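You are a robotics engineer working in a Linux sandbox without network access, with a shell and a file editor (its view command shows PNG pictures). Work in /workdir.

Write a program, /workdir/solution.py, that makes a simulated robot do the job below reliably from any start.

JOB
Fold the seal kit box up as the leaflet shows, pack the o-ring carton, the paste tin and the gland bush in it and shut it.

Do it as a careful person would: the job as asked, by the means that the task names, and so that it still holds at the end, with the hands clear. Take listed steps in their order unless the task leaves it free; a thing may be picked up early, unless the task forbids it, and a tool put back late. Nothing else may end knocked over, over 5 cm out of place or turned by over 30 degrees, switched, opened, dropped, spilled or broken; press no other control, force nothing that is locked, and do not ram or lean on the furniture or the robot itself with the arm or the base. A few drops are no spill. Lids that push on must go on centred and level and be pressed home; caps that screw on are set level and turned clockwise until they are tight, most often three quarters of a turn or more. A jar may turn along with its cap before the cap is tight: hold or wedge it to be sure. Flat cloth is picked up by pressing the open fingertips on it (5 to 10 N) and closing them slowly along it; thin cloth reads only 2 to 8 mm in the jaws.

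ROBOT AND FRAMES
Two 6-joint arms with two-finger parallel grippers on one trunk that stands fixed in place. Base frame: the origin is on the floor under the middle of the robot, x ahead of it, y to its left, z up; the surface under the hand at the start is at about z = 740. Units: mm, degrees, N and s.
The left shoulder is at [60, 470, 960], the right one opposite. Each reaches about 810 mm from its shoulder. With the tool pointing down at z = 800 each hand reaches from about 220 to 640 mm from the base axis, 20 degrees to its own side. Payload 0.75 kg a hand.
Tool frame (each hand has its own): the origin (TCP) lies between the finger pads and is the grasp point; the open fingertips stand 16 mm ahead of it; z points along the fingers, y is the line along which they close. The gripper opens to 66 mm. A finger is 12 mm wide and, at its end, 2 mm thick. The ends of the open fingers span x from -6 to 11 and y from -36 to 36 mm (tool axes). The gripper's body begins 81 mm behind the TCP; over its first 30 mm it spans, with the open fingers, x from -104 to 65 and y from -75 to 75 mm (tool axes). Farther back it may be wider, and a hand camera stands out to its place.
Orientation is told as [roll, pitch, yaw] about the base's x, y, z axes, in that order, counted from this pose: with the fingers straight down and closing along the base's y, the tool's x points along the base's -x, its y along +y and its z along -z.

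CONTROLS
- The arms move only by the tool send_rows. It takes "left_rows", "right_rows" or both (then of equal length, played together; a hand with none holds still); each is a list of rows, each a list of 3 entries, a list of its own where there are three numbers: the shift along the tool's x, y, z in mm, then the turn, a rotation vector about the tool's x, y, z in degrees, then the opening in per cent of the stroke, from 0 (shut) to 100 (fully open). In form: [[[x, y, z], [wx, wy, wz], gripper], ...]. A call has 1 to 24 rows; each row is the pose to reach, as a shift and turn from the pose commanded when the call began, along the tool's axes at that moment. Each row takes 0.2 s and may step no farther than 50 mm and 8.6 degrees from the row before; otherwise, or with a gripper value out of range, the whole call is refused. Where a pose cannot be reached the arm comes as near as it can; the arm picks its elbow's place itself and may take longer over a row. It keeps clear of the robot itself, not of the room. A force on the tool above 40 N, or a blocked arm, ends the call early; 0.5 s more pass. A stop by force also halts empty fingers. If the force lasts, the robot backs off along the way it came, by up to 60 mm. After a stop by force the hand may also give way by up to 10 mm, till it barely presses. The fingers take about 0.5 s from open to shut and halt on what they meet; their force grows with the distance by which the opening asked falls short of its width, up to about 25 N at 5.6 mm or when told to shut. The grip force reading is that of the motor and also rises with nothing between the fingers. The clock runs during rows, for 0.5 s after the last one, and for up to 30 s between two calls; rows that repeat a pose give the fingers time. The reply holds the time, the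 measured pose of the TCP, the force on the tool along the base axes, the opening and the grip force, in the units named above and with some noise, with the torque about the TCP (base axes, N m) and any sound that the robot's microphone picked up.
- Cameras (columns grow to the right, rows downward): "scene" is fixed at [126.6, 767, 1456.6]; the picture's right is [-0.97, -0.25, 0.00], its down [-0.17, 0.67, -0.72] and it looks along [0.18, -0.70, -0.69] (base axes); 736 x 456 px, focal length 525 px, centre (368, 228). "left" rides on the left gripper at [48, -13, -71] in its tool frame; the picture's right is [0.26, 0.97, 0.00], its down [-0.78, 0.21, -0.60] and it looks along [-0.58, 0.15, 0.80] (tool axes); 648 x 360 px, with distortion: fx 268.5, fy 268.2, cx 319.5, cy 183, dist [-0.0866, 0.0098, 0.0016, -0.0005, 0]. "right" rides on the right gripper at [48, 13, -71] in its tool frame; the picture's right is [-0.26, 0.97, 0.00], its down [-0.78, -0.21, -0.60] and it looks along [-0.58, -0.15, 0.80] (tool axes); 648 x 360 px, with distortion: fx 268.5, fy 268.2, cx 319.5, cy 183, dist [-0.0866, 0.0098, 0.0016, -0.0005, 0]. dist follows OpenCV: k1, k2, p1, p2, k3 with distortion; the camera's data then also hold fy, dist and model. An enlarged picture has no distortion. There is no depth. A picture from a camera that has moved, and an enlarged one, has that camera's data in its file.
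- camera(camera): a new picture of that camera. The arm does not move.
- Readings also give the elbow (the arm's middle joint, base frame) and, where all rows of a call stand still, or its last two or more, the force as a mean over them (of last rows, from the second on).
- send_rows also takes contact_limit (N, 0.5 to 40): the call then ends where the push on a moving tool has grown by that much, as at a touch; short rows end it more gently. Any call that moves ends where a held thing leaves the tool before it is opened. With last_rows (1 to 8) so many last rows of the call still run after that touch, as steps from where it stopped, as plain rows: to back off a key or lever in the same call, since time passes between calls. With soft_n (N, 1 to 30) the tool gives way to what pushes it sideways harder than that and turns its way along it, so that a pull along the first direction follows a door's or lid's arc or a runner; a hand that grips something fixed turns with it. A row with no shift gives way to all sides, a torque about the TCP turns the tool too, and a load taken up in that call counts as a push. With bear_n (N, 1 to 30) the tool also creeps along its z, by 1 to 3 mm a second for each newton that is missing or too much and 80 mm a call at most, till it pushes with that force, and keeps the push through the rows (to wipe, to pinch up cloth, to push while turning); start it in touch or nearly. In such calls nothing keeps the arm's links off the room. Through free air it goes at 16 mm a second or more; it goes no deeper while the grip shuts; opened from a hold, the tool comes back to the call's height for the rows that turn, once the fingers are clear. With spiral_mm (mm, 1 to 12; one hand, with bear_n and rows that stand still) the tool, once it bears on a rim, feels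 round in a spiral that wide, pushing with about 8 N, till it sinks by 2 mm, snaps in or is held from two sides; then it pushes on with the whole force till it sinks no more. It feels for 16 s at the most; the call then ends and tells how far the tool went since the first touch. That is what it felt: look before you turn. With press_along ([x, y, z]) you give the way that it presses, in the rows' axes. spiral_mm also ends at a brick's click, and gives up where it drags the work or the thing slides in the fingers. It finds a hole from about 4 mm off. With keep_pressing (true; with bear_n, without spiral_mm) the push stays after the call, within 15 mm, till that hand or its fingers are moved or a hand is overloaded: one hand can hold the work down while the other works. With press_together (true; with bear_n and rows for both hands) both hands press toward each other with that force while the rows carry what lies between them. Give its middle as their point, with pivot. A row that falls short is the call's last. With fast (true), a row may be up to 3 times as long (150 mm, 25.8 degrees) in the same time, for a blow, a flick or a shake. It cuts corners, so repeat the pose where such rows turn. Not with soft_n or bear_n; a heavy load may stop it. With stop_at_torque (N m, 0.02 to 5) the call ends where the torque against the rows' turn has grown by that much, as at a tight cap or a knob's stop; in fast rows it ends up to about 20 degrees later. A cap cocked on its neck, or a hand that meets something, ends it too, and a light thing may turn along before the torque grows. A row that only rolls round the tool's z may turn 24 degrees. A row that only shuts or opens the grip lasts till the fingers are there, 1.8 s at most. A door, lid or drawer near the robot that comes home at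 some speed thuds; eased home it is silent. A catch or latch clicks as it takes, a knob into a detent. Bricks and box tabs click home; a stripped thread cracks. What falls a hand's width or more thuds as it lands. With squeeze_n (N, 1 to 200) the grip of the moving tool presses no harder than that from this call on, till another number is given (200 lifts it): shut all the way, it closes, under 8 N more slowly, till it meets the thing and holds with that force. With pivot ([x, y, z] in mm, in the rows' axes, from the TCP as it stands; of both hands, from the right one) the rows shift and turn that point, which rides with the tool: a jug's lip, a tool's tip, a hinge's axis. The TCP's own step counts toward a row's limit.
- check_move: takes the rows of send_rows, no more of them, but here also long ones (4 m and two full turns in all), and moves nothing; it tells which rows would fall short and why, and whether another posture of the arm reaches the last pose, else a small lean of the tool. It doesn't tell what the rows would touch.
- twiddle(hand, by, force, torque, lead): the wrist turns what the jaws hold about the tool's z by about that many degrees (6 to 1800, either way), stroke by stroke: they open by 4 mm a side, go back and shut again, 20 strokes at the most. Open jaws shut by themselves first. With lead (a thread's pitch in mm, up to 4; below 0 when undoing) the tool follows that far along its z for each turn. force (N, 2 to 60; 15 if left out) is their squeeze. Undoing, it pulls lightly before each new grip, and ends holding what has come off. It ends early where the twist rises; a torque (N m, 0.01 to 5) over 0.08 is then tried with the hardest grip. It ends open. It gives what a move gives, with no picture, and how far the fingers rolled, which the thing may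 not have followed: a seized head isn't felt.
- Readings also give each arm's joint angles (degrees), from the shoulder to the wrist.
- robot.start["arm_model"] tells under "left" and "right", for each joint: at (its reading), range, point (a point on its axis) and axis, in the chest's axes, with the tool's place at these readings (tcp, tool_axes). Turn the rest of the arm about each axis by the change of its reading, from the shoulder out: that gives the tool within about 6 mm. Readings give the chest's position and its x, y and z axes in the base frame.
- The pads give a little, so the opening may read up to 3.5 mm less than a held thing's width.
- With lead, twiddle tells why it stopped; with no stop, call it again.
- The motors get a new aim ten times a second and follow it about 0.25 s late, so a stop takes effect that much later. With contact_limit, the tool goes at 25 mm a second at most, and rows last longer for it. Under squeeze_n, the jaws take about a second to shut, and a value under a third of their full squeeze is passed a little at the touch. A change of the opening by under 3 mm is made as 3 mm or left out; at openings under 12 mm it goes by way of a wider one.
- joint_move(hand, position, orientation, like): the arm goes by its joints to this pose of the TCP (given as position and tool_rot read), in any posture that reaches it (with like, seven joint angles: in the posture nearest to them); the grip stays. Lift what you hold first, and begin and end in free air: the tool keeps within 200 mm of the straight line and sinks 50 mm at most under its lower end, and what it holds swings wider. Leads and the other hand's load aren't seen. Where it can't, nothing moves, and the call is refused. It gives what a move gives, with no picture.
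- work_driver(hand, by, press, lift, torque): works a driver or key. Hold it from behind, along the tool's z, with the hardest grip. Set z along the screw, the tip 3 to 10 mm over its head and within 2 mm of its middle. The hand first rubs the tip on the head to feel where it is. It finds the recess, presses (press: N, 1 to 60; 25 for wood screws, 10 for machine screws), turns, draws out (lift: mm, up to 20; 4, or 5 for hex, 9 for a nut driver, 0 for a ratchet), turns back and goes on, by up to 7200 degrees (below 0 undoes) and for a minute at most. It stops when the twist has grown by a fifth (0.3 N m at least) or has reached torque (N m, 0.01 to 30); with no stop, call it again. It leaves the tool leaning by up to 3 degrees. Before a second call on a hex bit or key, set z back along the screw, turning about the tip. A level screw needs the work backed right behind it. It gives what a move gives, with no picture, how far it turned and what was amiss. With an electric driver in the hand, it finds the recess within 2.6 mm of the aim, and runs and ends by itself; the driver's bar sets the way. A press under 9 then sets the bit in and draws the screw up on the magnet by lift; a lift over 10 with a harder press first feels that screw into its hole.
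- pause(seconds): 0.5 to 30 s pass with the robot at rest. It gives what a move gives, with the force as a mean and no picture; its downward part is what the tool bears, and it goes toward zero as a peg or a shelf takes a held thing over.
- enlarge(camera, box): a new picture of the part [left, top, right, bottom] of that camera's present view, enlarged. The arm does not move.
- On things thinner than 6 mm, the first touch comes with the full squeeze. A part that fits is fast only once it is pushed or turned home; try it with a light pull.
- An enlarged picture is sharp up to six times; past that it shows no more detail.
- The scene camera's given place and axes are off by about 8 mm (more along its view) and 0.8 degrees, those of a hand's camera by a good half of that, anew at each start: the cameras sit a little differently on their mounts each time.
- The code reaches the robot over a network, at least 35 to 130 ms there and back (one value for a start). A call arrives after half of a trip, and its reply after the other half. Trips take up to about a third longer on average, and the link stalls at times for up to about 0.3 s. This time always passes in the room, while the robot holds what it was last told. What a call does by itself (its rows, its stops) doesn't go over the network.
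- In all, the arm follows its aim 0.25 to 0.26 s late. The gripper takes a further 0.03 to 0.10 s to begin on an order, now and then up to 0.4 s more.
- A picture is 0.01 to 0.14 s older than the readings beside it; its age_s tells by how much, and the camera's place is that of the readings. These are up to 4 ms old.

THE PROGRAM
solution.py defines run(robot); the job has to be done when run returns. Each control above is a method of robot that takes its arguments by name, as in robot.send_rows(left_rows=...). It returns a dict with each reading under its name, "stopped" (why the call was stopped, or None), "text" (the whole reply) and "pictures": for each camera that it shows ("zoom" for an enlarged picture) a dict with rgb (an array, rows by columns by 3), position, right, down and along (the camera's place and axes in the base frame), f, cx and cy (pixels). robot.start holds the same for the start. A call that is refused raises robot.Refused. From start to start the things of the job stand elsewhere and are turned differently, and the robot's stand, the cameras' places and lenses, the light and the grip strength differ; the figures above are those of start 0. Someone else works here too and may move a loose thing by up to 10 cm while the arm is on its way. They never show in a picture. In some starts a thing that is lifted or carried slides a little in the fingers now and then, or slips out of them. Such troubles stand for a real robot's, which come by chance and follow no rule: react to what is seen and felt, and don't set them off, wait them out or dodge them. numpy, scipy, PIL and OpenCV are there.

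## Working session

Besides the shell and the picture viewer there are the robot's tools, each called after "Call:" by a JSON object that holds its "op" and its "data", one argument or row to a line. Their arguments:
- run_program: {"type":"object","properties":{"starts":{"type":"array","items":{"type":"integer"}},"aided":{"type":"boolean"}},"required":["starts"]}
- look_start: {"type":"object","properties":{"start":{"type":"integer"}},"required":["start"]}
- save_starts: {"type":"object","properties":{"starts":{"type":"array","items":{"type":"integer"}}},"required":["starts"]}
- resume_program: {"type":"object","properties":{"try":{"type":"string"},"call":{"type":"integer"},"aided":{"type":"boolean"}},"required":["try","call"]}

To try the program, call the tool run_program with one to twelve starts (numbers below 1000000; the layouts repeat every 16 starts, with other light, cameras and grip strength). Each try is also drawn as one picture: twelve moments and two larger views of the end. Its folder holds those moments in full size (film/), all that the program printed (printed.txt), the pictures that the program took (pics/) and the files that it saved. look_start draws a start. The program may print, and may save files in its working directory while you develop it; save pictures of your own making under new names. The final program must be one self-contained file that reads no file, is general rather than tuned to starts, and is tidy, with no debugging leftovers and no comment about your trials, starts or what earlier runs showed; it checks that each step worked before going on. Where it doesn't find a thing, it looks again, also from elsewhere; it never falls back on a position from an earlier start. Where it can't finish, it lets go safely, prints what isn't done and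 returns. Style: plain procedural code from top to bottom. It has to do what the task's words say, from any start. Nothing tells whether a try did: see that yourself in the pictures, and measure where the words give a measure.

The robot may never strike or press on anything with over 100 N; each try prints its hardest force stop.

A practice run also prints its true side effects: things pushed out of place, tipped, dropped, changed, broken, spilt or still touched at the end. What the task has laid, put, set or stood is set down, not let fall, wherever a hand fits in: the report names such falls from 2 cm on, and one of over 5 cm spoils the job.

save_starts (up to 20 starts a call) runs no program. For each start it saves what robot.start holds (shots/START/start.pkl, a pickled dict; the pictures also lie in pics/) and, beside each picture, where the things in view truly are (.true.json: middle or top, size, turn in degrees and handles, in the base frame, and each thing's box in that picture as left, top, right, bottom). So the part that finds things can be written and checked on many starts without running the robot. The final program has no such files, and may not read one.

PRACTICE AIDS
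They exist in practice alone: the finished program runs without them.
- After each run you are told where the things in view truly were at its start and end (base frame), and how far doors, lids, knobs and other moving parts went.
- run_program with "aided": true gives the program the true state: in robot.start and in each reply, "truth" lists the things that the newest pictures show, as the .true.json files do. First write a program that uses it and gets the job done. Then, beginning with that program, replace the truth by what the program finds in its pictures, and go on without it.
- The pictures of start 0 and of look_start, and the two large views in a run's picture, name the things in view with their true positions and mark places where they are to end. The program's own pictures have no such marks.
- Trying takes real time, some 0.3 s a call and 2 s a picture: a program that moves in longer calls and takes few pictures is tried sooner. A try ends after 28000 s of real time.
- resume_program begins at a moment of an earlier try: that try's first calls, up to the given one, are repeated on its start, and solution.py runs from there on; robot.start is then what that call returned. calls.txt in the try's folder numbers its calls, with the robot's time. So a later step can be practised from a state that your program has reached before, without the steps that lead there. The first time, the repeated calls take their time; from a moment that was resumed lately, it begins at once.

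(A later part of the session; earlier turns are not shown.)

Call:
{"op": "run_program", "data": {
  "starts": [1000,1001,1002,1003,1004,1005,1006,1007,1008,1009,1010,1011]
}}

```text
start 1000: the program ran to its end; ended at 1619 s after 672 calls; force stops 0; side effects: none; picture: runs/082_start1000/film.png
truly, at the start (base frame, mm): seal kit box middle [327.0, 69.0, 741.0], turned 11.0 degrees; o-ring carton middle [529.0, -208.0, 750.0], turned 18.0 degrees; seal kit box inside top [326.0, 71.0, 743.0], turned 11.0 degrees; paste tin middle [356.0, -185.0, 749.0], turned -154.0 degrees; jack ram middle [382.0, -307.0, 820.0], turned -90.0 degrees; oil tank middle [462.0, -317.0, 808.0], turned -90.0 degrees; ram cylinder middle [466.0, -407.0, 805.0], turned -90.0 degrees; top nut middle [374.0, -399.0, 771.0], turned -90.0 degrees; jack parts board middle [374.0, -359.0, 755.0], turned -90.0 degrees; seal kit box right side middle [437.0, 90.0, 741.0], turned to 0.0 degrees (shut 90.0, open 0.0); seal kit box back wall middle [307.0, 175.0, 741.0], turned to -0.0 degrees (shut 90.0, open 0.0); seal kit box front wall middle [347.0, -36.0, 741.0], turned to -0.0 degrees (shut 90.0, open 0.0); seal kit box left side middle [216.0, 48.0, 741.0], turned to 0.0 degrees (shut 90.0, open 0.0); seal kit box wall top middle [352.0, -64.0, 741.0], turned to -0.0 degrees (shut 90.0, open 0.0); seal kit box right back ear middle [417.0, 195.0, 741.0], turned to 0.0 degrees (shut 90.0, open 0.0); seal kit box right front ear middle [457.0, -15.0, 741.0], turned to -0.0 degrees (shut 90.0, open 0.0)
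truly, at the end (base frame, mm): seal kit box middle [354.0, 81.0, 741.0], turned -9.0 degrees; jack ram middle [382.0, -307.0, 820.0], turned -90.0 degrees; oil tank middle [462.0, -317.0, 808.0], turned -90.0 degrees; ram cylinder middle [466.0, -407.0, 805.0], turned -90.0 degrees; top nut middle [374.0, -399.0, 771.0], turned -90.0 degrees; tank o-ring middle [282.0, -404.0, 769.0], turned -90.0 degrees; wiper ring middle [294.0, -309.0, 769.0], turned -90.0 degrees; jack parts board middle [374.0, -359.0, 755.0], turned -90.0 degrees; seal kit box left back ear middle [309.0, 168.0, 767.0], turned to 89.5 degrees (shut 90.0, open 0.0); seal kit box back wall middle [367.0, 163.0, 767.0], turned to 87.6 degrees (shut 90.0, open 0.0); jack base middle [389.0, -590.0, 788.0], turned -90.0 degrees; seal kit box lid middle [356.0, 88.0, 790.0], turned to 94.4 degrees (shut 90.0, open 0.0); seal kit box leaflet middle [608.0, 183.0, 873.0], turned -86.0 degrees; seal kit box left lid wing middle [274.0, 99.0, 770.0], turned to 90.8 degrees (shut 90.0, open 0.0); seal kit box left side middle [269.0, 95.0, 767.0], turned to 89.8 degrees (shut 90.0, open 0.0); seal kit box right side middle [440.0, 68.0, 767.0], turned to 89.7 degrees (shut 90.0, open 0.0)
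truly, parts that move: seal kit box right side turns from 90 (shut) to 0 (open) degrees: 0 at the start, 0 to 148.1 on the way, 89.7 at the end; seal kit box back wall turns from 90 (shut) to 0 (open) degrees: -0 at the start, -1.4 to 90.7 on the way, 87.6 at the end; seal kit box front wall turns from 90 (shut) to 0 (open) degrees: -0 at the start, -2.2 to 90.5 on the way, 89.4 at the end; seal kit box left side turns from 90 (shut) to 0 (open) degrees: 0 at the start, 0 to 148.9 on the way, 89.8 at the end; seal kit box wall top turns from 90 (shut) to 0 (open) degrees: -0 at the start, -0.2 to 97.4 on the way, 89.9 at the end; seal kit box right back ear turns from 90 (shut) to 0 (open) degrees: 0 at the start, -27.8 to 148.6 on the way, 89.5 at the end; seal kit box right front ear turns from 90 (shut) to 0 (open) degrees: -0 at the start, -27.8 to 148.1 on the way, 89.6 at the end; seal kit box left back ear turns from 90 (shut) to 0 (open) degrees: 0 at the start, -30 to 148.6 on the way, 89.5 at the end
The box is folded, packed and shut.

start 1001: the program ran to its end; ended at 1616 s after 656 calls; force stops 1, the hardest at 40 N; side effects: none; picture: runs/082_start1001/film.png
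truly, at the start (base frame, mm): seal kit box middle [432.0, 154.0, 741.0], turned -6.0 degrees; o-ring carton middle [434.0, -125.0, 750.0], turned 94.0 degrees; seal kit box inside top [433.0, 155.0, 743.0], turned -6.0 degrees; paste tin middle [294.0, -25.0, 749.0], turned 124.0 degrees; gland bush middle [618.0, -99.0, 750.0], turned -25.0 degrees; jack ram middle [432.0, -257.0, 820.0], turned -90.0 degrees; seal kit box left side middle [321.0, 166.0, 741.0], turned to 0.0 degrees (shut 90.0, open 0.0); wiper ring middle [344.0, -259.0, 769.0], turned -90.0 degrees; seal kit box left front ear middle [310.0, 59.0, 741.0], turned to -0.0 degrees (shut 90.0, open 0.0); seal kit box left back ear middle [333.0, 272.0, 741.0], turned to 0.0 degrees (shut 90.0, open 0.0); seal kit box front wall middle [421.0, 47.0, 741.0], turned to -0.0 degrees (shut 90.0, open 0.0); oil tank middle [512.0, -267.0, 808.0], turned -90.0 degrees; seal kit box wall top middle [418.0, 18.0, 741.0], turned to -0.0 degrees (shut 90.0, open 0.0); seal kit box back wall middle [444.0, 260.0, 741.0], turned to -0.0 degrees (shut 90.0, open 0.0); tank o-ring middle [332.0, -354.0, 769.0], turned -90.0 degrees; seal kit box inner wall middle [415.0, -10.0, 741.0], turned to -0.0 degrees (shut 90.0, open 0.0)
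truly, at the end (base frame, mm): jack ram middle [432.0, -257.0, 820.0], turned -90.0 degrees; tank o-ring middle [332.0, -354.0, 769.0], turned -90.0 degrees; top nut middle [424.0, -349.0, 771.0], turned -90.0 degrees; wiper ring middle [344.0, -259.0, 769.0], turned -90.0 degrees; ram cylinder middle [516.0, -357.0, 805.0], turned -90.0 degrees; oil tank middle [512.0, -267.0, 808.0], turned -90.0 degrees; jack parts board middle [424.0, -309.0, 755.0], turned -90.0 degrees; jack base middle [439.0, -540.0, 788.0], turned -90.0 degrees; seal kit box back wall middle [332.0, 142.0, 767.0], turned to 87.6 degrees (shut 90.0, open 0.0); seal kit box left back ear middle [275.0, 129.0, 767.0], turned to 89.5 degrees (shut 90.0, open 0.0); seal kit box lid middle [343.0, 67.0, 790.0], turned to 94.1 degrees (shut 90.0, open 0.0); seal kit box right lid wing middle [425.0, 77.0, 770.0], turned to 91.1 degrees (shut 90.0, open 0.0); seal kit box right side middle [430.0, 73.0, 767.0], turned to 89.7 degrees (shut 90.0, open 0.0); seal kit box left lid wing middle [262.0, 52.0, 770.0], turned to 88.0 degrees (shut 90.0, open 0.0); seal kit box leaflet middle [681.0, 233.0, 873.0], turned -91.0 degrees; seal kit box wall top middle [356.0, -18.0, 793.0], turned to 88.2 degrees (shut 90.0, open 0.0)
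truly, parts that move: seal kit box left side turns from 90 (shut) to 0 (open) degrees: 0 at the start, 0 to 149.2 on the way, 89.7 at the end; seal kit box left front ear turns from 90 (shut) to 0 (open) degrees: -0 at the start, -30.2 to 147.6 on the way, 89.6 at the end; seal kit box left back ear turns from 90 (shut) to 0 (open) degrees: 0 at the start, -30.7 to 148 on the way, 89.5 at the end; seal kit box front wall turns from 90 (shut) to 0 (open) degrees: -0 at the start, -4 to 90.5 on the way, 89.4 at the end; seal kit box wall top turns from 90 (shut) to 0 (open) degrees: -0 at the start, -0.2 to 94 on the way, 88.2 at the end; seal kit box back wall turns from 90 (shut) to 0 (open) degrees: -0 at the start, -1.3 to 90.6 on the way, 87.6 at the end; seal kit box inner wall turns from 90 (shut) to 0 (open) degrees: -0 at the start, -0 to 110 on the way, 91 at the end; seal kit box lid turns from 90 (shut) to 0 (open) degrees: 0 at the start, -1.5 to 94.5 on the way, 94.1 at the end
The box is folded, packed and shut.

start 1002: the program ran to its end; ended at 1649 s after 712 calls; force stops 1, the hardest at 45 N; side effects: none; picture: runs/082_start1002/film.png
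truly, at the start (base frame, mm): seal kit box middle [325.0, 134.0, 741.0], turned 11.0 degrees; o-ring carton middle [391.0, -115.0, 750.0], turned -22.0 degrees; seal kit box inside top [324.0, 136.0, 743.0], turned 11.0 degrees; paste tin middle [417.0, -201.0, 749.0], turned -70.0 degrees; gland bush middle [538.0, -41.0, 750.0], turned 58.0 degrees; jack ram middle [432.0, -307.0, 820.0], turned -90.0 degrees; seal kit box inner wall middle [355.0, -28.0, 741.0], turned to -0.0 degrees (shut 90.0, open 0.0); wiper ring middle [344.0, -309.0, 769.0], turned -90.0 degrees; seal kit box wall top middle [350.0, 0.0, 741.0], turned to -0.0 degrees (shut 90.0, open 0.0); seal kit box front wall middle [345.0, 29.0, 741.0], turned to -0.0 degrees (shut 90.0, open 0.0); seal kit box left front ear middle [234.0, 8.0, 741.0], turned to -0.0 degrees (shut 90.0, open 0.0); oil tank middle [512.0, -317.0, 808.0], turned -90.0 degrees; seal kit box left side middle [215.0, 113.0, 741.0], turned to -0.0 degrees (shut 90.0, open 0.0); seal kit box left back ear middle [195.0, 218.0, 741.0], turned to 0.0 degrees (shut 90.0, open 0.0); seal kit box back wall middle [305.0, 239.0, 741.0], turned to -0.0 degrees (shut 90.0, open 0.0); jack parts board middle [424.0, -359.0, 755.0], turned -90.0 degrees
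truly, at the end (base frame, mm): seal kit box middle [282.0, 153.0, 741.0], turned 1.0 degrees; jack ram middle [432.0, -307.0, 820.0], turned -90.0 degrees; tank o-ring middle [332.0, -404.0, 769.0], turned -90.0 degrees; wiper ring middle [344.0, -309.0, 769.0], turned -90.0 degrees; top nut middle [424.0, -399.0, 771.0], turned -90.0 degrees; oil tank middle [512.0, -317.0, 808.0], turned -90.0 degrees; ram cylinder middle [516.0, -407.0, 805.0], turned -90.0 degrees; seal kit box back wall middle [281.0, 235.0, 767.0], turned to 87.6 degrees (shut 90.0, open 0.0); jack parts board middle [424.0, -359.0, 755.0], turned -90.0 degrees; seal kit box lid middle [282.0, 160.0, 791.0], turned to 93.3 degrees (shut 90.0, open 0.0); seal kit box left back ear middle [223.0, 231.0, 767.0], turned to 89.4 degrees (shut 90.0, open 0.0); seal kit box right lid wing middle [363.0, 158.0, 772.0], turned to 92.0 degrees (shut 90.0, open 0.0); seal kit box right side middle [368.0, 154.0, 767.0], turned to 89.6 degrees (shut 90.0, open 0.0); seal kit box left lid wing middle [200.0, 156.0, 772.0], turned to 90.4 degrees (shut 90.0, open 0.0); seal kit box left side middle [195.0, 152.0, 767.0], turned to 89.7 degrees (shut 90.0, open 0.0); jack base middle [439.0, -590.0, 788.0], turned -90.0 degrees
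truly, parts that move: seal kit box inner wall turns from 90 (shut) to 0 (open) degrees: -0 at the start, -0 to 109 on the way, 89 at the end; seal kit box wall top turns from 90 (shut) to 0 (open) degrees: -0 at the start, -0.7 to 97.2 on the way, 90.2 at the end; seal kit box front wall turns from 90 (shut) to 0 (open) degrees: -0 at the start, -3.1 to 90.6 on the way, 89.4 at the end; seal kit box left front ear turns from 90 (shut) to 0 (open) degrees: -0 at the start, -38.8 to 147.4 on the way, 89.6 at the end; seal kit box left side turns from 90 (shut) to 0 (open) degrees: -0 at the start, -0 to 151.1 on the way, 89.7 at the end; seal kit box left back ear turns from 90 (shut) to 0 (open) degrees: 0 at the start, -39.2 to 148.1 on the way, 89.4 at the end; seal kit box back wall turns from 90 (shut) to 0 (open) degrees: -0 at the start, -1.3 to 90.7 on the way, 87.6 at the end; seal kit box right side turns from 90 (shut) to 0 (open) degrees: 0 at the start, 0 to 148.9 on the way, 89.6 at the end
The box is folded, packed and shut.

start 1003: the program ran to its end; ended at 1472 s after 615 calls; force stops 0; side effects: none; picture: runs/082_start1003/film.png
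truly, at the start (base frame, mm): seal kit box middle [429.0, 153.0, 741.0], turned 0.0 degrees; o-ring carton middle [336.0, -106.0, 750.0], turned -105.0 degrees; seal kit box inside top [429.0, 155.0, 743.0], turned 0.0 degrees; paste tin middle [562.0, -99.0, 749.0], turned 111.0 degrees; gland bush middle [432.0, -113.0, 750.0], turned 32.0 degrees; seal kit box left side middle [317.0, 154.0, 741.0], turned to 0.0 degrees (shut 90.0, open 0.0); seal kit box left back ear middle [317.0, 260.0, 741.0], turned to 0.0 degrees (shut 90.0, open 0.0); seal kit box back wall middle [429.0, 260.0, 741.0], turned to -0.0 degrees (shut 90.0, open 0.0); jack ram middle [432.0, -307.0, 820.0], turned -90.0 degrees; seal kit box left front ear middle [316.0, 46.0, 741.0], turned to -0.0 degrees (shut 90.0, open 0.0); seal kit box front wall middle [428.0, 46.0, 741.0], turned to -0.0 degrees (shut 90.0, open 0.0); wiper ring middle [344.0, -309.0, 769.0], turned -90.0 degrees; seal kit box left lid wing middle [328.0, 366.0, 741.0], turned to 0.0 degrees (shut 90.0, open 0.0); seal kit box right side middle [541.0, 152.0, 741.0], turned to 0.0 degrees (shut 90.0, open 0.0); seal kit box lid middle [430.0, 362.0, 741.0], turned to 0.0 degrees (shut 90.0, open 0.0); seal kit box wall top middle [428.0, 17.0, 741.0], turned to -0.0 degrees (shut 90.0, open 0.0)
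truly, at the end (base frame, mm): seal kit box middle [390.0, 76.0, 741.0], turned 6.0 degrees; seal kit box inside top [390.0, 78.0, 743.0], turned 6.0 degrees; jack ram middle [432.0, -307.0, 820.0], turned -90.0 degrees; tank o-ring middle [332.0, -404.0, 769.0], turned -90.0 degrees; wiper ring middle [344.0, -309.0, 769.0], turned -90.0 degrees; top nut middle [424.0, -399.0, 771.0], turned -90.0 degrees; oil tank middle [512.0, -317.0, 808.0], turned -90.0 degrees; ram cylinder middle [516.0, -407.0, 805.0], turned -90.0 degrees; jack parts board middle [424.0, -359.0, 755.0], turned -90.0 degrees; seal kit box back wall middle [381.0, 159.0, 767.0], turned to 87.7 degrees (shut 90.0, open 0.0); seal kit box left back ear middle [324.0, 148.0, 767.0], turned to 89.5 degrees (shut 90.0, open 0.0); jack base middle [439.0, -590.0, 788.0], turned -90.0 degrees; seal kit box lid middle [389.0, 84.0, 789.0], turned to 94.6 degrees (shut 90.0, open 0.0); seal kit box left lid wing middle [308.0, 72.0, 770.0], turned to 90.4 degrees (shut 90.0, open 0.0); seal kit box left side middle [304.0, 67.0, 767.0], turned to 89.7 degrees (shut 90.0, open 0.0); seal kit box right lid wing middle [471.0, 90.0, 770.0], turned to 88.7 degrees (shut 90.0, open 0.0)
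truly, parts that move: seal kit box left side turns from 90 (shut) to 0 (open) degrees: 0 at the start, 0 to 150.7 on the way, 89.7 at the end; seal kit box left back ear turns from 90 (shut) to 0 (open) degrees: 0 at the start, -38 to 148.2 on the way, 89.5 at the end; seal kit box back wall turns from 90 (shut) to 0 (open) degrees: -0 at the start, -1.2 to 90.7 on the way, 87.7 at the end; seal kit box left front ear turns from 90 (shut) to 0 (open) degrees: -0 at the start, -37.6 to 148.1 on the way, 89.6 at the end; seal kit box front wall turns from 90 (shut) to 0 (open) degrees: -0 at the start, -1.9 to 90.6 on the way, 89.4 at the end; seal kit box left lid wing turns from 90 (shut) to 0 (open) degrees: 0 at the start, 0 to 156.4 on the way, 90.4 at the end; seal kit box right side turns from 90 (shut) to 0 (open) degrees: 0 at the start, 0 to 150.6 on the way, 89.7 at the end; seal kit box lid turns from 90 (shut) to 0 (open) degrees: 0 at the start, -1.8 to 94.8 on the way, 94.6 at the end
The box is folded, packed and shut.

start 1004: the program ran to its end; ended at 1567 s after 668 calls; force stops 0; side effects: none; picture: runs/082_start1004/film.png
truly, at the start (base frame, mm): seal kit box middle [312.0, 55.0, 741.0], turned -3.0 degrees; o-ring carton middle [492.0, -113.0, 750.0], turned -86.0 degrees; seal kit box inside top [312.0, 57.0, 743.0], turned -3.0 degrees; paste tin middle [343.0, -240.0, 749.0], turned -52.0 degrees; gland bush middle [261.0, -166.0, 750.0], turned -93.0 degrees; jack ram middle [432.0, -407.0, 820.0], turned -90.0 degrees; oil tank middle [512.0, -417.0, 808.0], turned -90.0 degrees; wiper ring middle [344.0, -409.0, 769.0], turned -90.0 degrees; seal kit box left side middle [200.0, 62.0, 741.0], turned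 to -0.0 degrees (shut 90.0, open 0.0); seal kit box back wall middle [318.0, 162.0, 741.0], turned to -0.0 degrees (shut 90.0, open 0.0); seal kit box left back ear middle [206.0, 168.0, 741.0], turned to 0.0 degrees (shut 90.0, open 0.0); seal kit box front wall middle [306.0, -52.0, 741.0], turned to -0.0 degrees (shut 90.0, open 0.0); seal kit box left front ear middle [194.0, -46.0, 741.0], turned to -0.0 degrees (shut 90.0, open 0.0); seal kit box right side middle [424.0, 49.0, 741.0], turned to 0.0 degrees (shut 90.0, open 0.0); seal kit box wall top middle [304.0, -81.0, 741.0], turned to -0.0 degrees (shut 90.0, open 0.0); seal kit box right back ear middle [430.0, 156.0, 741.0], turned to 0.0 degrees (shut 90.0, open 0.0)
truly, at the end (base frame, mm): seal kit box middle [416.0, 81.0, 741.0], turned 7.0 degrees; seal kit box inside top [415.0, 82.0, 743.0], turned 7.0 degrees; jack ram middle [432.0, -407.0, 820.0], turned -90.0 degrees; wiper ring middle [344.0, -409.0, 769.0], turned -90.0 degrees; oil tank middle [512.0, -417.0, 808.0], turned -90.0 degrees; tank o-ring middle [332.0, -504.0, 769.0], turned -90.0 degrees; top nut middle [424.0, -499.0, 771.0], turned -90.0 degrees; jack parts board middle [424.0, -459.0, 755.0], turned -90.0 degrees; ram cylinder middle [516.0, -507.0, 805.0], turned -90.0 degrees; seal kit box back wall middle [406.0, 163.0, 767.0], turned to 87.7 degrees (shut 90.0, open 0.0); seal kit box left back ear middle [348.0, 151.0, 767.0], turned to 89.5 degrees (shut 90.0, open 0.0); seal kit box lid middle [415.0, 88.0, 789.0], turned to 94.8 degrees (shut 90.0, open 0.0); seal kit box left lid wing middle [334.0, 75.0, 769.0], turned to 90.7 degrees (shut 90.0, open 0.0); seal kit box left side middle [330.0, 70.0, 767.0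], turned to 89.7 degrees (shut 90.0, open 0.0); seal kit box right lid wing middle [496.0, 95.0, 769.0], turned to 92.3 degrees (shut 90.0, open 0.0); seal kit box right side middle [502.0, 91.0, 767.0], turned to 89.8 degrees (shut 90.0, open 0.0)
truly, parts that move: seal kit box left side turns from 90 (shut) to 0 (open) degrees: -0 at the start, -0 to 150.1 on the way, 89.7 at the end; seal kit box back wall turns from 90 (shut) to 0 (open) degrees: -0 at the start, -1.3 to 91.2 on the way, 87.7 at the end; seal kit box left back ear turns from 90 (shut) to 0 (open) degrees: 0 at the start, -34.6 to 147.5 on the way, 89.5 at the end; seal kit box front wall turns from 90 (shut) to 0 (open) degrees: -0 at the start, -1.6 to 90.6 on the way, 89.5 at the end; seal kit box left front ear turns from 90 (shut) to 0 (open) degrees: -0 at the start, -34.1 to 148 on the way, 89.6 at the end; seal kit box right side turns from 90 (shut) to 0 (open) degrees: 0 at the start, 0 to 150.7 on the way, 89.8 at the end; seal kit box wall top turns from 90 (shut) to 0 (open) degrees: -0 at the start, -1.1 to 96.9 on the way, 81.3 at the end; seal kit box right back ear turns from 90 (shut) to 0 (open) degrees: 0 at the start, -37.8 to 148.8 on the way, 89.5 at the end
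The box is folded, packed and shut.

start 1005: the program ran to its end; ended at 1377 s after 573 calls; force stops 0; side effects: none; picture: runs/082_start1005/film.png
truly, at the start (base frame, mm): seal kit box middle [353.0, 116.0, 741.0], turned 35.0 degrees; o-ring carton middle [440.0, -203.0, 750.0], turned 92.0 degrees; seal kit box inside top [352.0, 118.0, 743.0], turned 35.0 degrees; paste tin middle [565.0, -158.0, 749.0], turned 178.0 degrees; gland bush middle [251.0, -144.0, 750.0], turned -137.0 degrees; jack ram middle [432.0, -307.0, 820.0], turned -90.0 degrees; seal kit box left front ear middle [323.0, -36.0, 741.0], turned to -0.0 degrees (shut 90.0, open 0.0); wiper ring middle [344.0, -309.0, 769.0], turned -90.0 degrees; seal kit box left side middle [261.0, 52.0, 741.0], turned to 0.0 degrees (shut 90.0, open 0.0); seal kit box back wall middle [292.0, 204.0, 741.0], turned to -0.0 degrees (shut 90.0, open 0.0); seal kit box inner wall middle [448.0, -18.0, 741.0], turned to -0.0 degrees (shut 90.0, open 0.0); seal kit box front wall middle [415.0, 29.0, 741.0], turned to -0.0 degrees (shut 90.0, open 0.0); oil tank middle [512.0, -317.0, 808.0], turned -90.0 degrees; seal kit box wall top middle [431.0, 5.0, 741.0], turned to -0.0 degrees (shut 90.0, open 0.0); seal kit box right side middle [445.0, 181.0, 741.0], turned to -0.0 degrees (shut 90.0, open 0.0); seal kit box left back ear middle [200.0, 140.0, 741.0], turned to 0.0 degrees (shut 90.0, open 0.0)
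truly, at the end (base frame, mm): seal kit box middle [385.0, 79.0, 741.0], turned 1.0 degrees; o-ring carton middle [404.0, 94.0, 753.0], turned -119.0 degrees; seal kit box inside top [385.0, 80.0, 743.0], turned 1.0 degrees; paste tin middle [335.0, 72.0, 752.0], turned 147.0 degrees; gland bush middle [251.0, -144.0, 750.0], turned -137.0 degrees; seal kit box lid flap middle [383.0, 316.0, 883.0], turned to 76.3 degrees (shut 90.0, open 0.0); seal kit box left lid wing middle [300.0, 253.0, 836.0], turned to 87.2 degrees (shut 90.0, open 0.0); jack ram middle [432.0, -307.0, 820.0], turned -90.0 degrees; seal kit box lid middle [383.0, 263.0, 818.0], turned to -0.8 degrees (shut 90.0, open 0.0); seal kit box right lid wing middle [464.0, 254.0, 836.0], turned to 93.3 degrees (shut 90.0, open 0.0); tank o-ring middle [332.0, -404.0, 769.0], turned -90.0 degrees; wiper ring middle [344.0, -309.0, 769.0], turned -90.0 degrees; top nut middle [424.0, -399.0, 771.0], turned -90.0 degrees; oil tank middle [512.0, -317.0, 808.0], turned -90.0 degrees; ram cylinder middle [516.0, -407.0, 805.0], turned -90.0 degrees; jack parts board middle [424.0, -359.0, 755.0], turned -90.0 degrees
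truly, parts that move: seal kit box left front ear turns from 90 (shut) to 0 (open) degrees: -0 at the start, -33.1 to 148.1 on the way, 89.6 at the end; seal kit box left side turns from 90 (shut) to 0 (open) degrees: 0 at the start, 0 to 149.5 on the way, 89.9 at the end; seal kit box back wall turns from 90 (shut) to 0 (open) degrees: -0 at the start, -1.1 to 91.2 on the way, 37.3 at the end; seal kit box inner wall turns from 90 (shut) to 0 (open) degrees: -0 at the start, -0 to 110.1 on the way, 92.1 at the end; seal kit box front wall turns from 90 (shut) to 0 (open) degrees: -0 at the start, -2.2 to 90.7 on the way, 89.4 at the end; seal kit box wall top turns from 90 (shut) to 0 (open) degrees: -0 at the start, -0.9 to 97.4 on the way, 87.1 at the end; seal kit box right side turns from 90 (shut) to 0 (open) degrees: -0 at the start, -0 to 152.7 on the way, 90.3 at the end; seal kit box left back ear turns from 90 (shut) to 0 (open) degrees: 0 at the start, -33.6 to 148.2 on the way, 87.3 at the end
Trouble while packing: there is no place on the bench where the hands can do the next step.
Trouble while packing: there is no place on the bench where the hands can do the next step.
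Trouble while packing: there is no place on the bench where the hands can do the next step.
Not done: packing, shutting the lid.

start 1006: the program ran to its end; ended at 1643 s after 695 calls; force stops 0; side effects: none; picture: runs/082_start1006/film.png
truly, at the start (base frame, mm): seal kit box middle [400.0, 202.0, 741.0], turned 26.0 degrees; o-ring carton middle [377.0, -64.0, 750.0], turned -127.0 degrees; seal kit box inside top [400.0, 203.0, 743.0], turned 26.0 degrees; paste tin middle [477.0, -72.0, 749.0], turned -98.0 degrees; gland bush middle [516.0, 11.0, 750.0], turned 177.0 degrees; seal kit box left side middle [300.0, 152.0, 741.0], turned to 0.0 degrees (shut 90.0, open 0.0); jack ram middle [432.0, -207.0, 820.0], turned -90.0 degrees; seal kit box back wall middle [353.0, 298.0, 741.0], turned to -0.0 degrees (shut 90.0, open 0.0); seal kit box front wall middle [448.0, 105.0, 741.0], turned to -0.0 degrees (shut 90.0, open 0.0); seal kit box left back ear middle [253.0, 248.0, 741.0], turned to 0.0 degrees (shut 90.0, open 0.0); seal kit box right side middle [501.0, 251.0, 741.0], turned to 0.0 degrees (shut 90.0, open 0.0); seal kit box left front ear middle [347.0, 56.0, 741.0], turned to -0.0 degrees (shut 90.0, open 0.0); seal kit box wall top middle [460.0, 79.0, 741.0], turned to -0.0 degrees (shut 90.0, open 0.0); wiper ring middle [344.0, -209.0, 769.0], turned -90.0 degrees; seal kit box inner wall middle [473.0, 54.0, 741.0], turned to -0.0 degrees (shut 90.0, open 0.0); seal kit box right back ear middle [454.0, 347.0, 741.0], turned to 0.0 degrees (shut 90.0, open 0.0)
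truly, at the end (base frame, mm): seal kit box inside top [335.0, 75.0, 743.0], turned 14.0 degrees; tank o-ring middle [332.0, -304.0, 769.0], turned -90.0 degrees; jack ram middle [432.0, -207.0, 820.0], turned -90.0 degrees; top nut middle [424.0, -299.0, 771.0], turned -90.0 degrees; ram cylinder middle [516.0, -307.0, 805.0], turned -90.0 degrees; wiper ring middle [344.0, -209.0, 769.0], turned -90.0 degrees; jack parts board middle [424.0, -259.0, 755.0], turned -90.0 degrees; oil tank middle [512.0, -217.0, 808.0], turned -90.0 degrees; jack base middle [439.0, -490.0, 788.0], turned -90.0 degrees; seal kit box back wall middle [315.0, 154.0, 767.0], turned to 87.6 degrees (shut 90.0, open 0.0); seal kit box left back ear middle [260.0, 135.0, 767.0], turned to 89.5 degrees (shut 90.0, open 0.0); seal kit box lid middle [334.0, 80.0, 789.0], turned to 94.6 degrees (shut 90.0, open 0.0); seal kit box right lid wing middle [415.0, 98.0, 770.0], turned to 88.0 degrees (shut 90.0, open 0.0); seal kit box right side middle [420.0, 95.0, 767.0], turned to 89.9 degrees (shut 90.0, open 0.0); clevis pin middle [330.0, -662.0, 775.0], turned -90.0 degrees; pump plunger middle [452.0, -658.0, 786.0], turned -90.0 degrees
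truly, parts that move: seal kit box left side turns from 90 (shut) to 0 (open) degrees: 0 at the start, 0 to 148.9 on the way, 89.7 at the end; seal kit box back wall turns from 90 (shut) to 0 (open) degrees: -0 at the start, -0.9 to 91.2 on the way, 87.6 at the end; seal kit box front wall turns from 90 (shut) to 0 (open) degrees: -0 at the start, -2.1 to 90.8 on the way, 89.4 at the end; seal kit box left back ear turns from 90 (shut) to 0 (open) degrees: 0 at the start, -29.7 to 148.2 on the way, 89.5 at the end; seal kit box right side turns from 90 (shut) to 0 (open) degrees: 0 at the start, 0 to 150.3 on the way, 89.9 at the end; seal kit box left front ear turns from 90 (shut) to 0 (open) degrees: -0 at the start, -29.2 to 147.9 on the way, 89.6 at the end; seal kit box wall top turns from 90 (shut) to 0 (open) degrees: -0 at the start, -0.5 to 96.2 on the way, 89.4 at the end; seal kit box inner wall turns from 90 (shut) to 0 (open) degrees: -0 at the start, -0 to 110.8 on the way, 89.8 at the end
The box is folded, packed and shut.

start 1007: the program ran to its end; ended at 1654 s after 676 calls; force stops 1, the hardest at 40 N; side effects: none; picture: runs/082_start1007/film.png
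truly, at the start (base frame, mm): seal kit box middle [354.0, 189.0, 741.0], turned -17.0 degrees; o-ring carton middle [281.0, -55.0, 750.0], turned 119.0 degrees; seal kit box inside top [354.0, 191.0, 743.0], turned -17.0 degrees; paste tin middle [442.0, -172.0, 749.0], turned 145.0 degrees; gland bush middle [302.0, -160.0, 750.0], turned 80.0 degrees; seal kit box back wall middle [385.0, 292.0, 741.0], turned to -0.0 degrees (shut 90.0, open 0.0); seal kit box left side middle [246.0, 222.0, 741.0], turned to 0.0 degrees (shut 90.0, open 0.0); jack ram middle [382.0, -307.0, 820.0], turned -90.0 degrees; seal kit box right side middle [461.0, 156.0, 741.0], turned to 0.0 degrees (shut 90.0, open 0.0); seal kit box left back ear middle [278.0, 324.0, 741.0], turned to 0.0 degrees (shut 90.0, open 0.0); seal kit box front wall middle [322.0, 87.0, 741.0], turned to -0.0 degrees (shut 90.0, open 0.0); seal kit box right back ear middle [492.0, 259.0, 741.0], turned to 0.0 degrees (shut 90.0, open 0.0); seal kit box wall top middle [314.0, 59.0, 741.0], turned to -0.0 degrees (shut 90.0, open 0.0); seal kit box left front ear middle [215.0, 119.0, 741.0], turned to -0.0 degrees (shut 90.0, open 0.0); seal kit box lid middle [415.0, 389.0, 741.0], turned to 0.0 degrees (shut 90.0, open 0.0); seal kit box right front ear middle [429.0, 54.0, 741.0], turned to -0.0 degrees (shut 90.0, open 0.0)
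truly, at the end (base frame, mm): seal kit box inside top [376.0, 77.0, 743.0], turned 14.0 degrees; jack ram middle [382.0, -307.0, 820.0], turned -90.0 degrees; oil tank middle [462.0, -317.0, 808.0], turned -90.0 degrees; ram cylinder middle [466.0, -407.0, 805.0], turned -90.0 degrees; top nut middle [374.0, -399.0, 771.0], turned -90.0 degrees; tank o-ring middle [282.0, -404.0, 769.0], turned -90.0 degrees; wiper ring middle [294.0, -309.0, 769.0], turned -90.0 degrees; jack parts board middle [374.0, -359.0, 755.0], turned -90.0 degrees; seal kit box back wall middle [356.0, 155.0, 767.0], turned to 87.7 degrees (shut 90.0, open 0.0); seal kit box left back ear middle [301.0, 137.0, 767.0], turned to 89.5 degrees (shut 90.0, open 0.0); jack base middle [389.0, -590.0, 788.0], turned -90.0 degrees; seal kit box lid middle [375.0, 82.0, 789.0], turned to 94.7 degrees (shut 90.0, open 0.0); seal kit box right lid wing middle [454.0, 99.0, 770.0], turned to 92.7 degrees (shut 90.0, open 0.0); seal kit box right side middle [460.0, 96.0, 767.0], turned to 89.7 degrees (shut 90.0, open 0.0); seal kit box left lid wing middle [296.0, 60.0, 770.0], turned to 90.2 degrees (shut 90.0, open 0.0); seal kit box left side middle [292.0, 54.0, 767.0], turned to 89.7 degrees (shut 90.0, open 0.0)
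truly, parts that move: seal kit box back wall turns from 90 (shut) to 0 (open) degrees: -0 at the start, -1.6 to 90.5 on the way, 87.7 at the end; seal kit box left side turns from 90 (shut) to 0 (open) degrees: 0 at the start, 0 to 147.2 on the way, 89.7 at the end; seal kit box right side turns from 90 (shut) to 0 (open) degrees: 0 at the start, 0 to 148.4 on the way, 89.7 at the end; seal kit box left back ear turns from 90 (shut) to 0 (open) degrees: 0 at the start, -25.3 to 147.6 on the way, 89.5 at the end; seal kit box front wall turns from 90 (shut) to 0 (open) degrees: -0 at the start, -5.4 to 91.1 on the way, 89.4 at the end; seal kit box right back ear turns from 90 (shut) to 0 (open) degrees: 0 at the start, -27.8 to 147.7 on the way, 89.5 at the end; seal kit box wall top turns from 90 (shut) to 0 (open) degrees: -0 at the start, -0.5 to 96.9 on the way, 90.6 at the end; seal kit box left front ear turns from 90 (shut) to 0 (open) degrees: -0 at the start, -25 to 148.1 on the way, 89.6 at the end
The box is folded, packed and shut.

start 1008: the program ran to its end; ended at 1561 s after 650 calls; force stops 0; side effects: none; picture: runs/082_start1008/film.png
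truly, at the start (base frame, mm): seal kit box middle [321.0, 128.0, 741.0], turned 21.0 degrees; o-ring carton middle [228.0, -128.0, 750.0], turned -150.0 degrees; seal kit box inside top [320.0, 130.0, 743.0], turned 21.0 degrees; paste tin middle [409.0, -207.0, 749.0], turned -119.0 degrees; gland bush middle [439.0, -111.0, 750.0], turned 134.0 degrees; jack ram middle [382.0, -307.0, 820.0], turned -90.0 degrees; seal kit box back wall middle [282.0, 228.0, 741.0], turned to -0.0 degrees (shut 90.0, open 0.0); seal kit box right side middle [426.0, 169.0, 741.0], turned to 0.0 degrees (shut 90.0, open 0.0); seal kit box front wall middle [360.0, 28.0, 741.0], turned to -0.0 degrees (shut 90.0, open 0.0); seal kit box left side middle [216.0, 88.0, 741.0], turned to 0.0 degrees (shut 90.0, open 0.0); seal kit box right back ear middle [387.0, 268.0, 741.0], turned to 0.0 degrees (shut 90.0, open 0.0); seal kit box wall top middle [370.0, 1.0, 741.0], turned to -0.0 degrees (shut 90.0, open 0.0); seal kit box left back ear middle [178.0, 188.0, 741.0], turned to 0.0 degrees (shut 90.0, open 0.0); oil tank middle [462.0, -317.0, 808.0], turned -90.0 degrees; wiper ring middle [294.0, -309.0, 769.0], turned -90.0 degrees; seal kit box right front ear middle [464.0, 68.0, 741.0], turned to -0.0 degrees (shut 90.0, open 0.0)
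truly, at the end (base frame, mm): seal kit box middle [387.0, 68.0, 741.0], turned 3.0 degrees; seal kit box inside top [387.0, 70.0, 743.0], turned 3.0 degrees; jack ram middle [382.0, -307.0, 820.0], turned -90.0 degrees; oil tank middle [462.0, -317.0, 808.0], turned -90.0 degrees; ram cylinder middle [466.0, -407.0, 805.0], turned -90.0 degrees; top nut middle [374.0, -399.0, 771.0], turned -90.0 degrees; tank o-ring middle [282.0, -404.0, 769.0], turned -90.0 degrees; wiper ring middle [294.0, -309.0, 769.0], turned -90.0 degrees; jack parts board middle [374.0, -359.0, 755.0], turned -90.0 degrees; seal kit box back wall middle [383.0, 151.0, 767.0], turned to 87.5 degrees (shut 90.0, open 0.0); seal kit box left back ear middle [325.0, 144.0, 767.0], turned to 89.4 degrees (shut 90.0, open 0.0); jack base middle [389.0, -590.0, 788.0], turned -90.0 degrees; seal kit box lid middle [387.0, 76.0, 793.0], turned to 92.2 degrees (shut 90.0, open 0.0); seal kit box left lid wing middle [305.0, 68.0, 773.0], turned to 90.1 degrees (shut 90.0, open 0.0); seal kit box left side middle [301.0, 64.0, 767.0], turned to 89.6 degrees (shut 90.0, open 0.0); seal kit box right lid wing middle [470.0, 76.0, 773.0], turned to 88.4 degrees (shut 90.0, open 0.0)
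truly, parts that move: seal kit box back wall turns from 90 (shut) to 0 (open) degrees: -0 at the start, -0.9 to 89.4 on the way, 87.5 at the end; seal kit box right side turns from 90 (shut) to 0 (open) degrees: 0 at the start, 0 to 146.8 on the way, 89.6 at the end; seal kit box front wall turns from 90 (shut) to 0 (open) degrees: -0 at the start, -2.9 to 90.5 on the way, 89.5 at the end; seal kit box left side turns from 90 (shut) to 0 (open) degrees: 0 at the start, 0 to 149 on the way, 89.6 at the end; seal kit box right back ear turns from 90 (shut) to 0 (open) degrees: 0 at the start, -24.1 to 148 on the way, 89.4 at the end; seal kit box wall top turns from 90 (shut) to 0 (open) degrees: -0 at the start, -0.2 to 92.4 on the way, 80.7 at the end; seal kit box left back ear turns from 90 (shut) to 0 (open) degrees: 0 at the start, -29.9 to 147.9 on the way, 89.4 at the end; seal kit box right front ear turns from 90 (shut) to 0 (open) degrees: -0 at the start, -23.8 to 147.8 on the way, 89.6 at the end
The box is folded, packed and shut.

start 1009: the program ran to its end; ended at 1909 s after 795 calls; force stops 0; side effects: none; picture: runs/082_start1009/film.png
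truly, at the start (base frame, mm): seal kit box middle [305.0, 217.0, 741.0], turned 31.0 degrees; o-ring carton middle [258.0, -134.0, 750.0], turned -31.0 degrees; seal kit box inside top [304.0, 218.0, 743.0], turned 31.0 degrees; paste tin middle [469.0, -13.0, 749.0], turned -44.0 degrees; gland bush middle [492.0, -104.0, 750.0], turned -167.0 degrees; seal kit box leaflet middle [659.0, 292.0, 873.0], turned -93.0 degrees; seal kit box right side middle [402.0, 274.0, 741.0], turned to -0.0 degrees (shut 90.0, open 0.0); seal kit box right back ear middle [347.0, 366.0, 741.0], turned to 0.0 degrees (shut 90.0, open 0.0); jack ram middle [382.0, -257.0, 820.0], turned -90.0 degrees; seal kit box inner wall middle [389.0, 75.0, 741.0], turned to -0.0 degrees (shut 90.0, open 0.0); seal kit box right front ear middle [456.0, 181.0, 741.0], turned to -0.0 degrees (shut 90.0, open 0.0); seal kit box left front ear middle [263.0, 68.0, 741.0], turned to -0.0 degrees (shut 90.0, open 0.0); seal kit box wall top middle [374.0, 100.0, 741.0], turned to -0.0 degrees (shut 90.0, open 0.0); oil tank middle [462.0, -267.0, 808.0], turned -90.0 degrees; wiper ring middle [294.0, -259.0, 769.0], turned -90.0 degrees; seal kit box front wall middle [359.0, 125.0, 741.0], turned to -0.0 degrees (shut 90.0, open 0.0)
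truly, at the end (base frame, mm): seal kit box inside top [323.0, 78.0, 743.0], turned 8.0 degrees; jack ram middle [382.0, -257.0, 820.0], turned -90.0 degrees; ram cylinder middle [466.0, -357.0, 805.0], turned -90.0 degrees; top nut middle [374.0, -349.0, 771.0], turned -90.0 degrees; oil tank middle [462.0, -267.0, 808.0], turned -90.0 degrees; tank o-ring middle [282.0, -354.0, 769.0], turned -90.0 degrees; wiper ring middle [294.0, -259.0, 769.0], turned -90.0 degrees; jack parts board middle [374.0, -309.0, 755.0], turned -90.0 degrees; jack base middle [389.0, -540.0, 788.0], turned -90.0 degrees; seal kit box back wall middle [311.0, 158.0, 767.0], turned to 87.6 degrees (shut 90.0, open 0.0); seal kit box left back ear middle [254.0, 145.0, 767.0], turned to 89.5 degrees (shut 90.0, open 0.0); seal kit box lid middle [322.0, 83.0, 789.0], turned to 94.6 degrees (shut 90.0, open 0.0); seal kit box leaflet middle [659.0, 292.0, 873.0], turned -93.0 degrees; seal kit box right lid wing middle [405.0, 93.0, 770.0], turned to 88.0 degrees (shut 90.0, open 0.0); seal kit box right side middle [409.0, 89.0, 767.0], turned to 89.7 degrees (shut 90.0, open 0.0); bottle jack leaflet middle [668.0, -534.0, 873.0], turned -90.0 degrees
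truly, parts that move: seal kit box right side turns from 90 (shut) to 0 (open) degrees: -0 at the start, -0 to 150.4 on the way, 89.7 at the end; seal kit box right back ear turns from 90 (shut) to 0 (open) degrees: 0 at the start, -35.9 to 148.7 on the way, 89.5 at the end; seal kit box inner wall turns from 90 (shut) to 0 (open) degrees: -0 at the start, -0.1 to 110.8 on the way, 88.8 at the end; seal kit box right front ear turns from 90 (shut) to 0 (open) degrees: -0 at the start, -35.5 to 147.7 on the way, 89.6 at the end; seal kit box left front ear turns from 90 (shut) to 0 (open) degrees: -0 at the start, -31.2 to 148 on the way, 89.6 at the end; seal kit box wall top turns from 90 (shut) to 0 (open) degrees: -0 at the start, -0.7 to 97 on the way, 90.4 at the end; seal kit box front wall turns from 90 (shut) to 0 (open) degrees: -0 at the start, -2.3 to 90.7 on the way, 89.4 at the end; seal kit box right lid wing turns from 90 (shut) to 0 (open) degrees: 0 at the start, 0 to 148.2 on the way, 88 at the end
Trouble while folding the sides up: the far panel does not come up.
The box is folded, packed and shut.

start 1010: the program ran to its end; ended at 1522 s after 627 calls; force stops 0; side effects: none; picture: runs/082_start1010/film.png
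truly, at the start (base frame, mm): seal kit box middle [367.0, 116.0, 741.0], turned 32.0 degrees; o-ring carton middle [477.0, -101.0, 750.0], turned -79.0 degrees; seal kit box inside top [366.0, 118.0, 743.0], turned 32.0 degrees; paste tin middle [578.0, -107.0, 749.0], turned -140.0 degrees; gland bush middle [300.0, -82.0, 750.0], turned -5.0 degrees; jack ram middle [432.0, -207.0, 820.0], turned -90.0 degrees; wiper ring middle [344.0, -209.0, 769.0], turned -90.0 degrees; seal kit box back wall middle [310.0, 207.0, 741.0], turned to -0.0 degrees (shut 90.0, open 0.0); seal kit box right side middle [462.0, 176.0, 741.0], turned to -0.0 degrees (shut 90.0, open 0.0); seal kit box right back ear middle [405.0, 266.0, 741.0], turned to 0.0 degrees (shut 90.0, open 0.0); oil tank middle [512.0, -217.0, 808.0], turned -90.0 degrees; seal kit box left front ear middle [329.0, -34.0, 741.0], turned to -0.0 degrees (shut 90.0, open 0.0); tank o-ring middle [332.0, -304.0, 769.0], turned -90.0 degrees; seal kit box left side middle [272.0, 57.0, 741.0], turned to 0.0 degrees (shut 90.0, open 0.0); seal kit box left back ear middle [215.0, 147.0, 741.0], turned to 0.0 degrees (shut 90.0, open 0.0); seal kit box lid middle [255.0, 294.0, 741.0], turned to -0.0 degrees (shut 90.0, open 0.0)
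truly, at the end (base frame, mm): seal kit box middle [383.0, 76.0, 741.0], turned 1.0 degrees; tank o-ring middle [332.0, -304.0, 769.0], turned -90.0 degrees; jack ram middle [432.0, -207.0, 820.0], turned -90.0 degrees; top nut middle [424.0, -299.0, 771.0], turned -90.0 degrees; ram cylinder middle [516.0, -307.0, 805.0], turned -90.0 degrees; wiper ring middle [344.0, -209.0, 769.0], turned -90.0 degrees; jack parts board middle [424.0, -259.0, 755.0], turned -90.0 degrees; oil tank middle [512.0, -217.0, 808.0], turned -90.0 degrees; jack base middle [439.0, -490.0, 788.0], turned -90.0 degrees; seal kit box back wall middle [382.0, 159.0, 767.0], turned to 87.6 degrees (shut 90.0, open 0.0); seal kit box left back ear middle [324.0, 154.0, 767.0], turned to 89.5 degrees (shut 90.0, open 0.0); seal kit box lid middle [383.0, 83.0, 790.0], turned to 94.2 degrees (shut 90.0, open 0.0); clevis pin middle [330.0, -662.0, 775.0], turned -90.0 degrees; pump plunger middle [452.0, -658.0, 786.0], turned -90.0 degrees; seal kit box left lid wing middle [300.0, 79.0, 770.0], turned to 88.0 degrees (shut 90.0, open 0.0); seal kit box left side middle [296.0, 75.0, 767.0], turned to 89.7 degrees (shut 90.0, open 0.0)
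truly, parts that move: seal kit box back wall turns from 90 (shut) to 0 (open) degrees: -0 at the start, -1 to 90.5 on the way, 87.6 at the end; seal kit box right side turns from 90 (shut) to 0 (open) degrees: -0 at the start, -0 to 149.6 on the way, 89.7 at the end; seal kit box right back ear turns from 90 (shut) to 0 (open) degrees: 0 at the start, -31.8 to 147.9 on the way, 89.5 at the end; seal kit box left front ear turns from 90 (shut) to 0 (open) degrees: -0 at the start, -30.7 to 147.6 on the way, 89.6 at the end; seal kit box left side turns from 90 (shut) to 0 (open) degrees: 0 at the start, 0 to 149.1 on the way, 89.7 at the end; seal kit box left back ear turns from 90 (shut) to 0 (open) degrees: 0 at the start, -31.2 to 148.2 on the way, 89.5 at the end; seal kit box lid turns from 90 (shut) to 0 (open) degrees: -0 at the start, -0.8 to 94.7 on the way, 94.2 at the end; seal kit box front wall turns from 90 (shut) to 0 (open) degrees: -0 at the start, -2 to 90.5 on the way, 89.4 at the end
The box is folded, packed and shut.

start 1011: the program ran to its end; ended at 1535 s after 635 calls; force stops 0; side effects: none; picture: runs/082_start1011/film.png
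truly, at the start (base frame, mm): seal kit box middle [387.0, 79.0, 741.0], turned -1.0 degrees; o-ring carton middle [402.0, -280.0, 750.0], turned 81.0 degrees; seal kit box inside top [387.0, 81.0, 743.0], turned -1.0 degrees; paste tin middle [345.0, -177.0, 749.0], turned 2.0 degrees; gland bush middle [680.0, -222.0, 750.0], turned 92.0 degrees; jack ram middle [482.0, -407.0, 820.0], turned -90.0 degrees; seal kit box inner wall middle [384.0, -85.0, 741.0], turned to -0.0 degrees (shut 90.0, open 0.0); wiper ring middle [394.0, -409.0, 769.0], turned -90.0 degrees; seal kit box wall top middle [385.0, -57.0, 741.0], turned to -0.0 degrees (shut 90.0, open 0.0); oil tank middle [562.0, -417.0, 808.0], turned -90.0 degrees; seal kit box left side middle [275.0, 81.0, 741.0], turned to 0.0 degrees (shut 90.0, open 0.0); seal kit box back wall middle [389.0, 187.0, 741.0], turned to -0.0 degrees (shut 90.0, open 0.0); seal kit box front wall middle [385.0, -28.0, 741.0], turned to -0.0 degrees (shut 90.0, open 0.0); seal kit box left back ear middle [277.0, 188.0, 741.0], turned to 0.0 degrees (shut 90.0, open 0.0); seal kit box right front ear middle [497.0, -30.0, 741.0], turned to -0.0 degrees (shut 90.0, open 0.0); seal kit box left front ear middle [273.0, -26.0, 741.0], turned to -0.0 degrees (shut 90.0, open 0.0)
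truly, at the end (base frame, mm): jack ram middle [482.0, -407.0, 820.0], turned -90.0 degrees; wiper ring middle [394.0, -409.0, 769.0], turned -90.0 degrees; tank o-ring middle [382.0, -504.0, 769.0], turned -90.0 degrees; oil tank middle [562.0, -417.0, 808.0], turned -90.0 degrees; top nut middle [474.0, -499.0, 771.0], turned -90.0 degrees; jack parts board middle [474.0, -459.0, 755.0], turned -90.0 degrees; seal kit box back wall middle [335.0, 141.0, 767.0], turned to 87.7 degrees (shut 90.0, open 0.0); ram cylinder middle [566.0, -507.0, 805.0], turned -90.0 degrees; seal kit box left back ear middle [278.0, 128.0, 767.0], turned to 89.5 degrees (shut 90.0, open 0.0); seal kit box lid middle [346.0, 66.0, 789.0], turned to 94.7 degrees (shut 90.0, open 0.0); seal kit box right lid wing middle [427.0, 75.0, 769.0], turned to 92.7 degrees (shut 90.0, open 0.0); seal kit box right side middle [433.0, 71.0, 767.0], turned to 89.7 degrees (shut 90.0, open 0.0); seal kit box left lid wing middle [266.0, 51.0, 769.0], turned to 90.7 degrees (shut 90.0, open 0.0)
truly, parts that move: seal kit box inner wall turns from 90 (shut) to 0 (open) degrees: -0 at the start, -0 to 109.7 on the way, 90.3 at the end; seal kit box wall top turns from 90 (shut) to 0 (open) degrees: -0 at the start, -0.5 to 97.3 on the way, 88.9 at the end; seal kit box left side turns from 90 (shut) to 0 (open) degrees: 0 at the start, 0 to 150.1 on the way, 89.9 at the end; seal kit box back wall turns from 90 (shut) to 0 (open) degrees: -0 at the start, -1.2 to 90.6 on the way, 87.7 at the end; seal kit box front wall turns from 90 (shut) to 0 (open) degrees: -0 at the start, -2.5 to 90.5 on the way, 89.4 at the end; seal kit box left back ear turns from 90 (shut) to 0 (open) degrees: 0 at the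 start, -35.3 to 148 on the way, 89.5 at the end; seal kit box right front ear turns from 90 (shut) to 0 (open) degrees: -0 at the start, -31.6 to 148.3 on the way, 89.6 at the end; seal kit box left front ear turns from 90 (shut) to 0 (open) degrees: -0 at the start, -34.9 to 147.9 on the way, 89.6 at the end
The box is folded, packed and shut.
```

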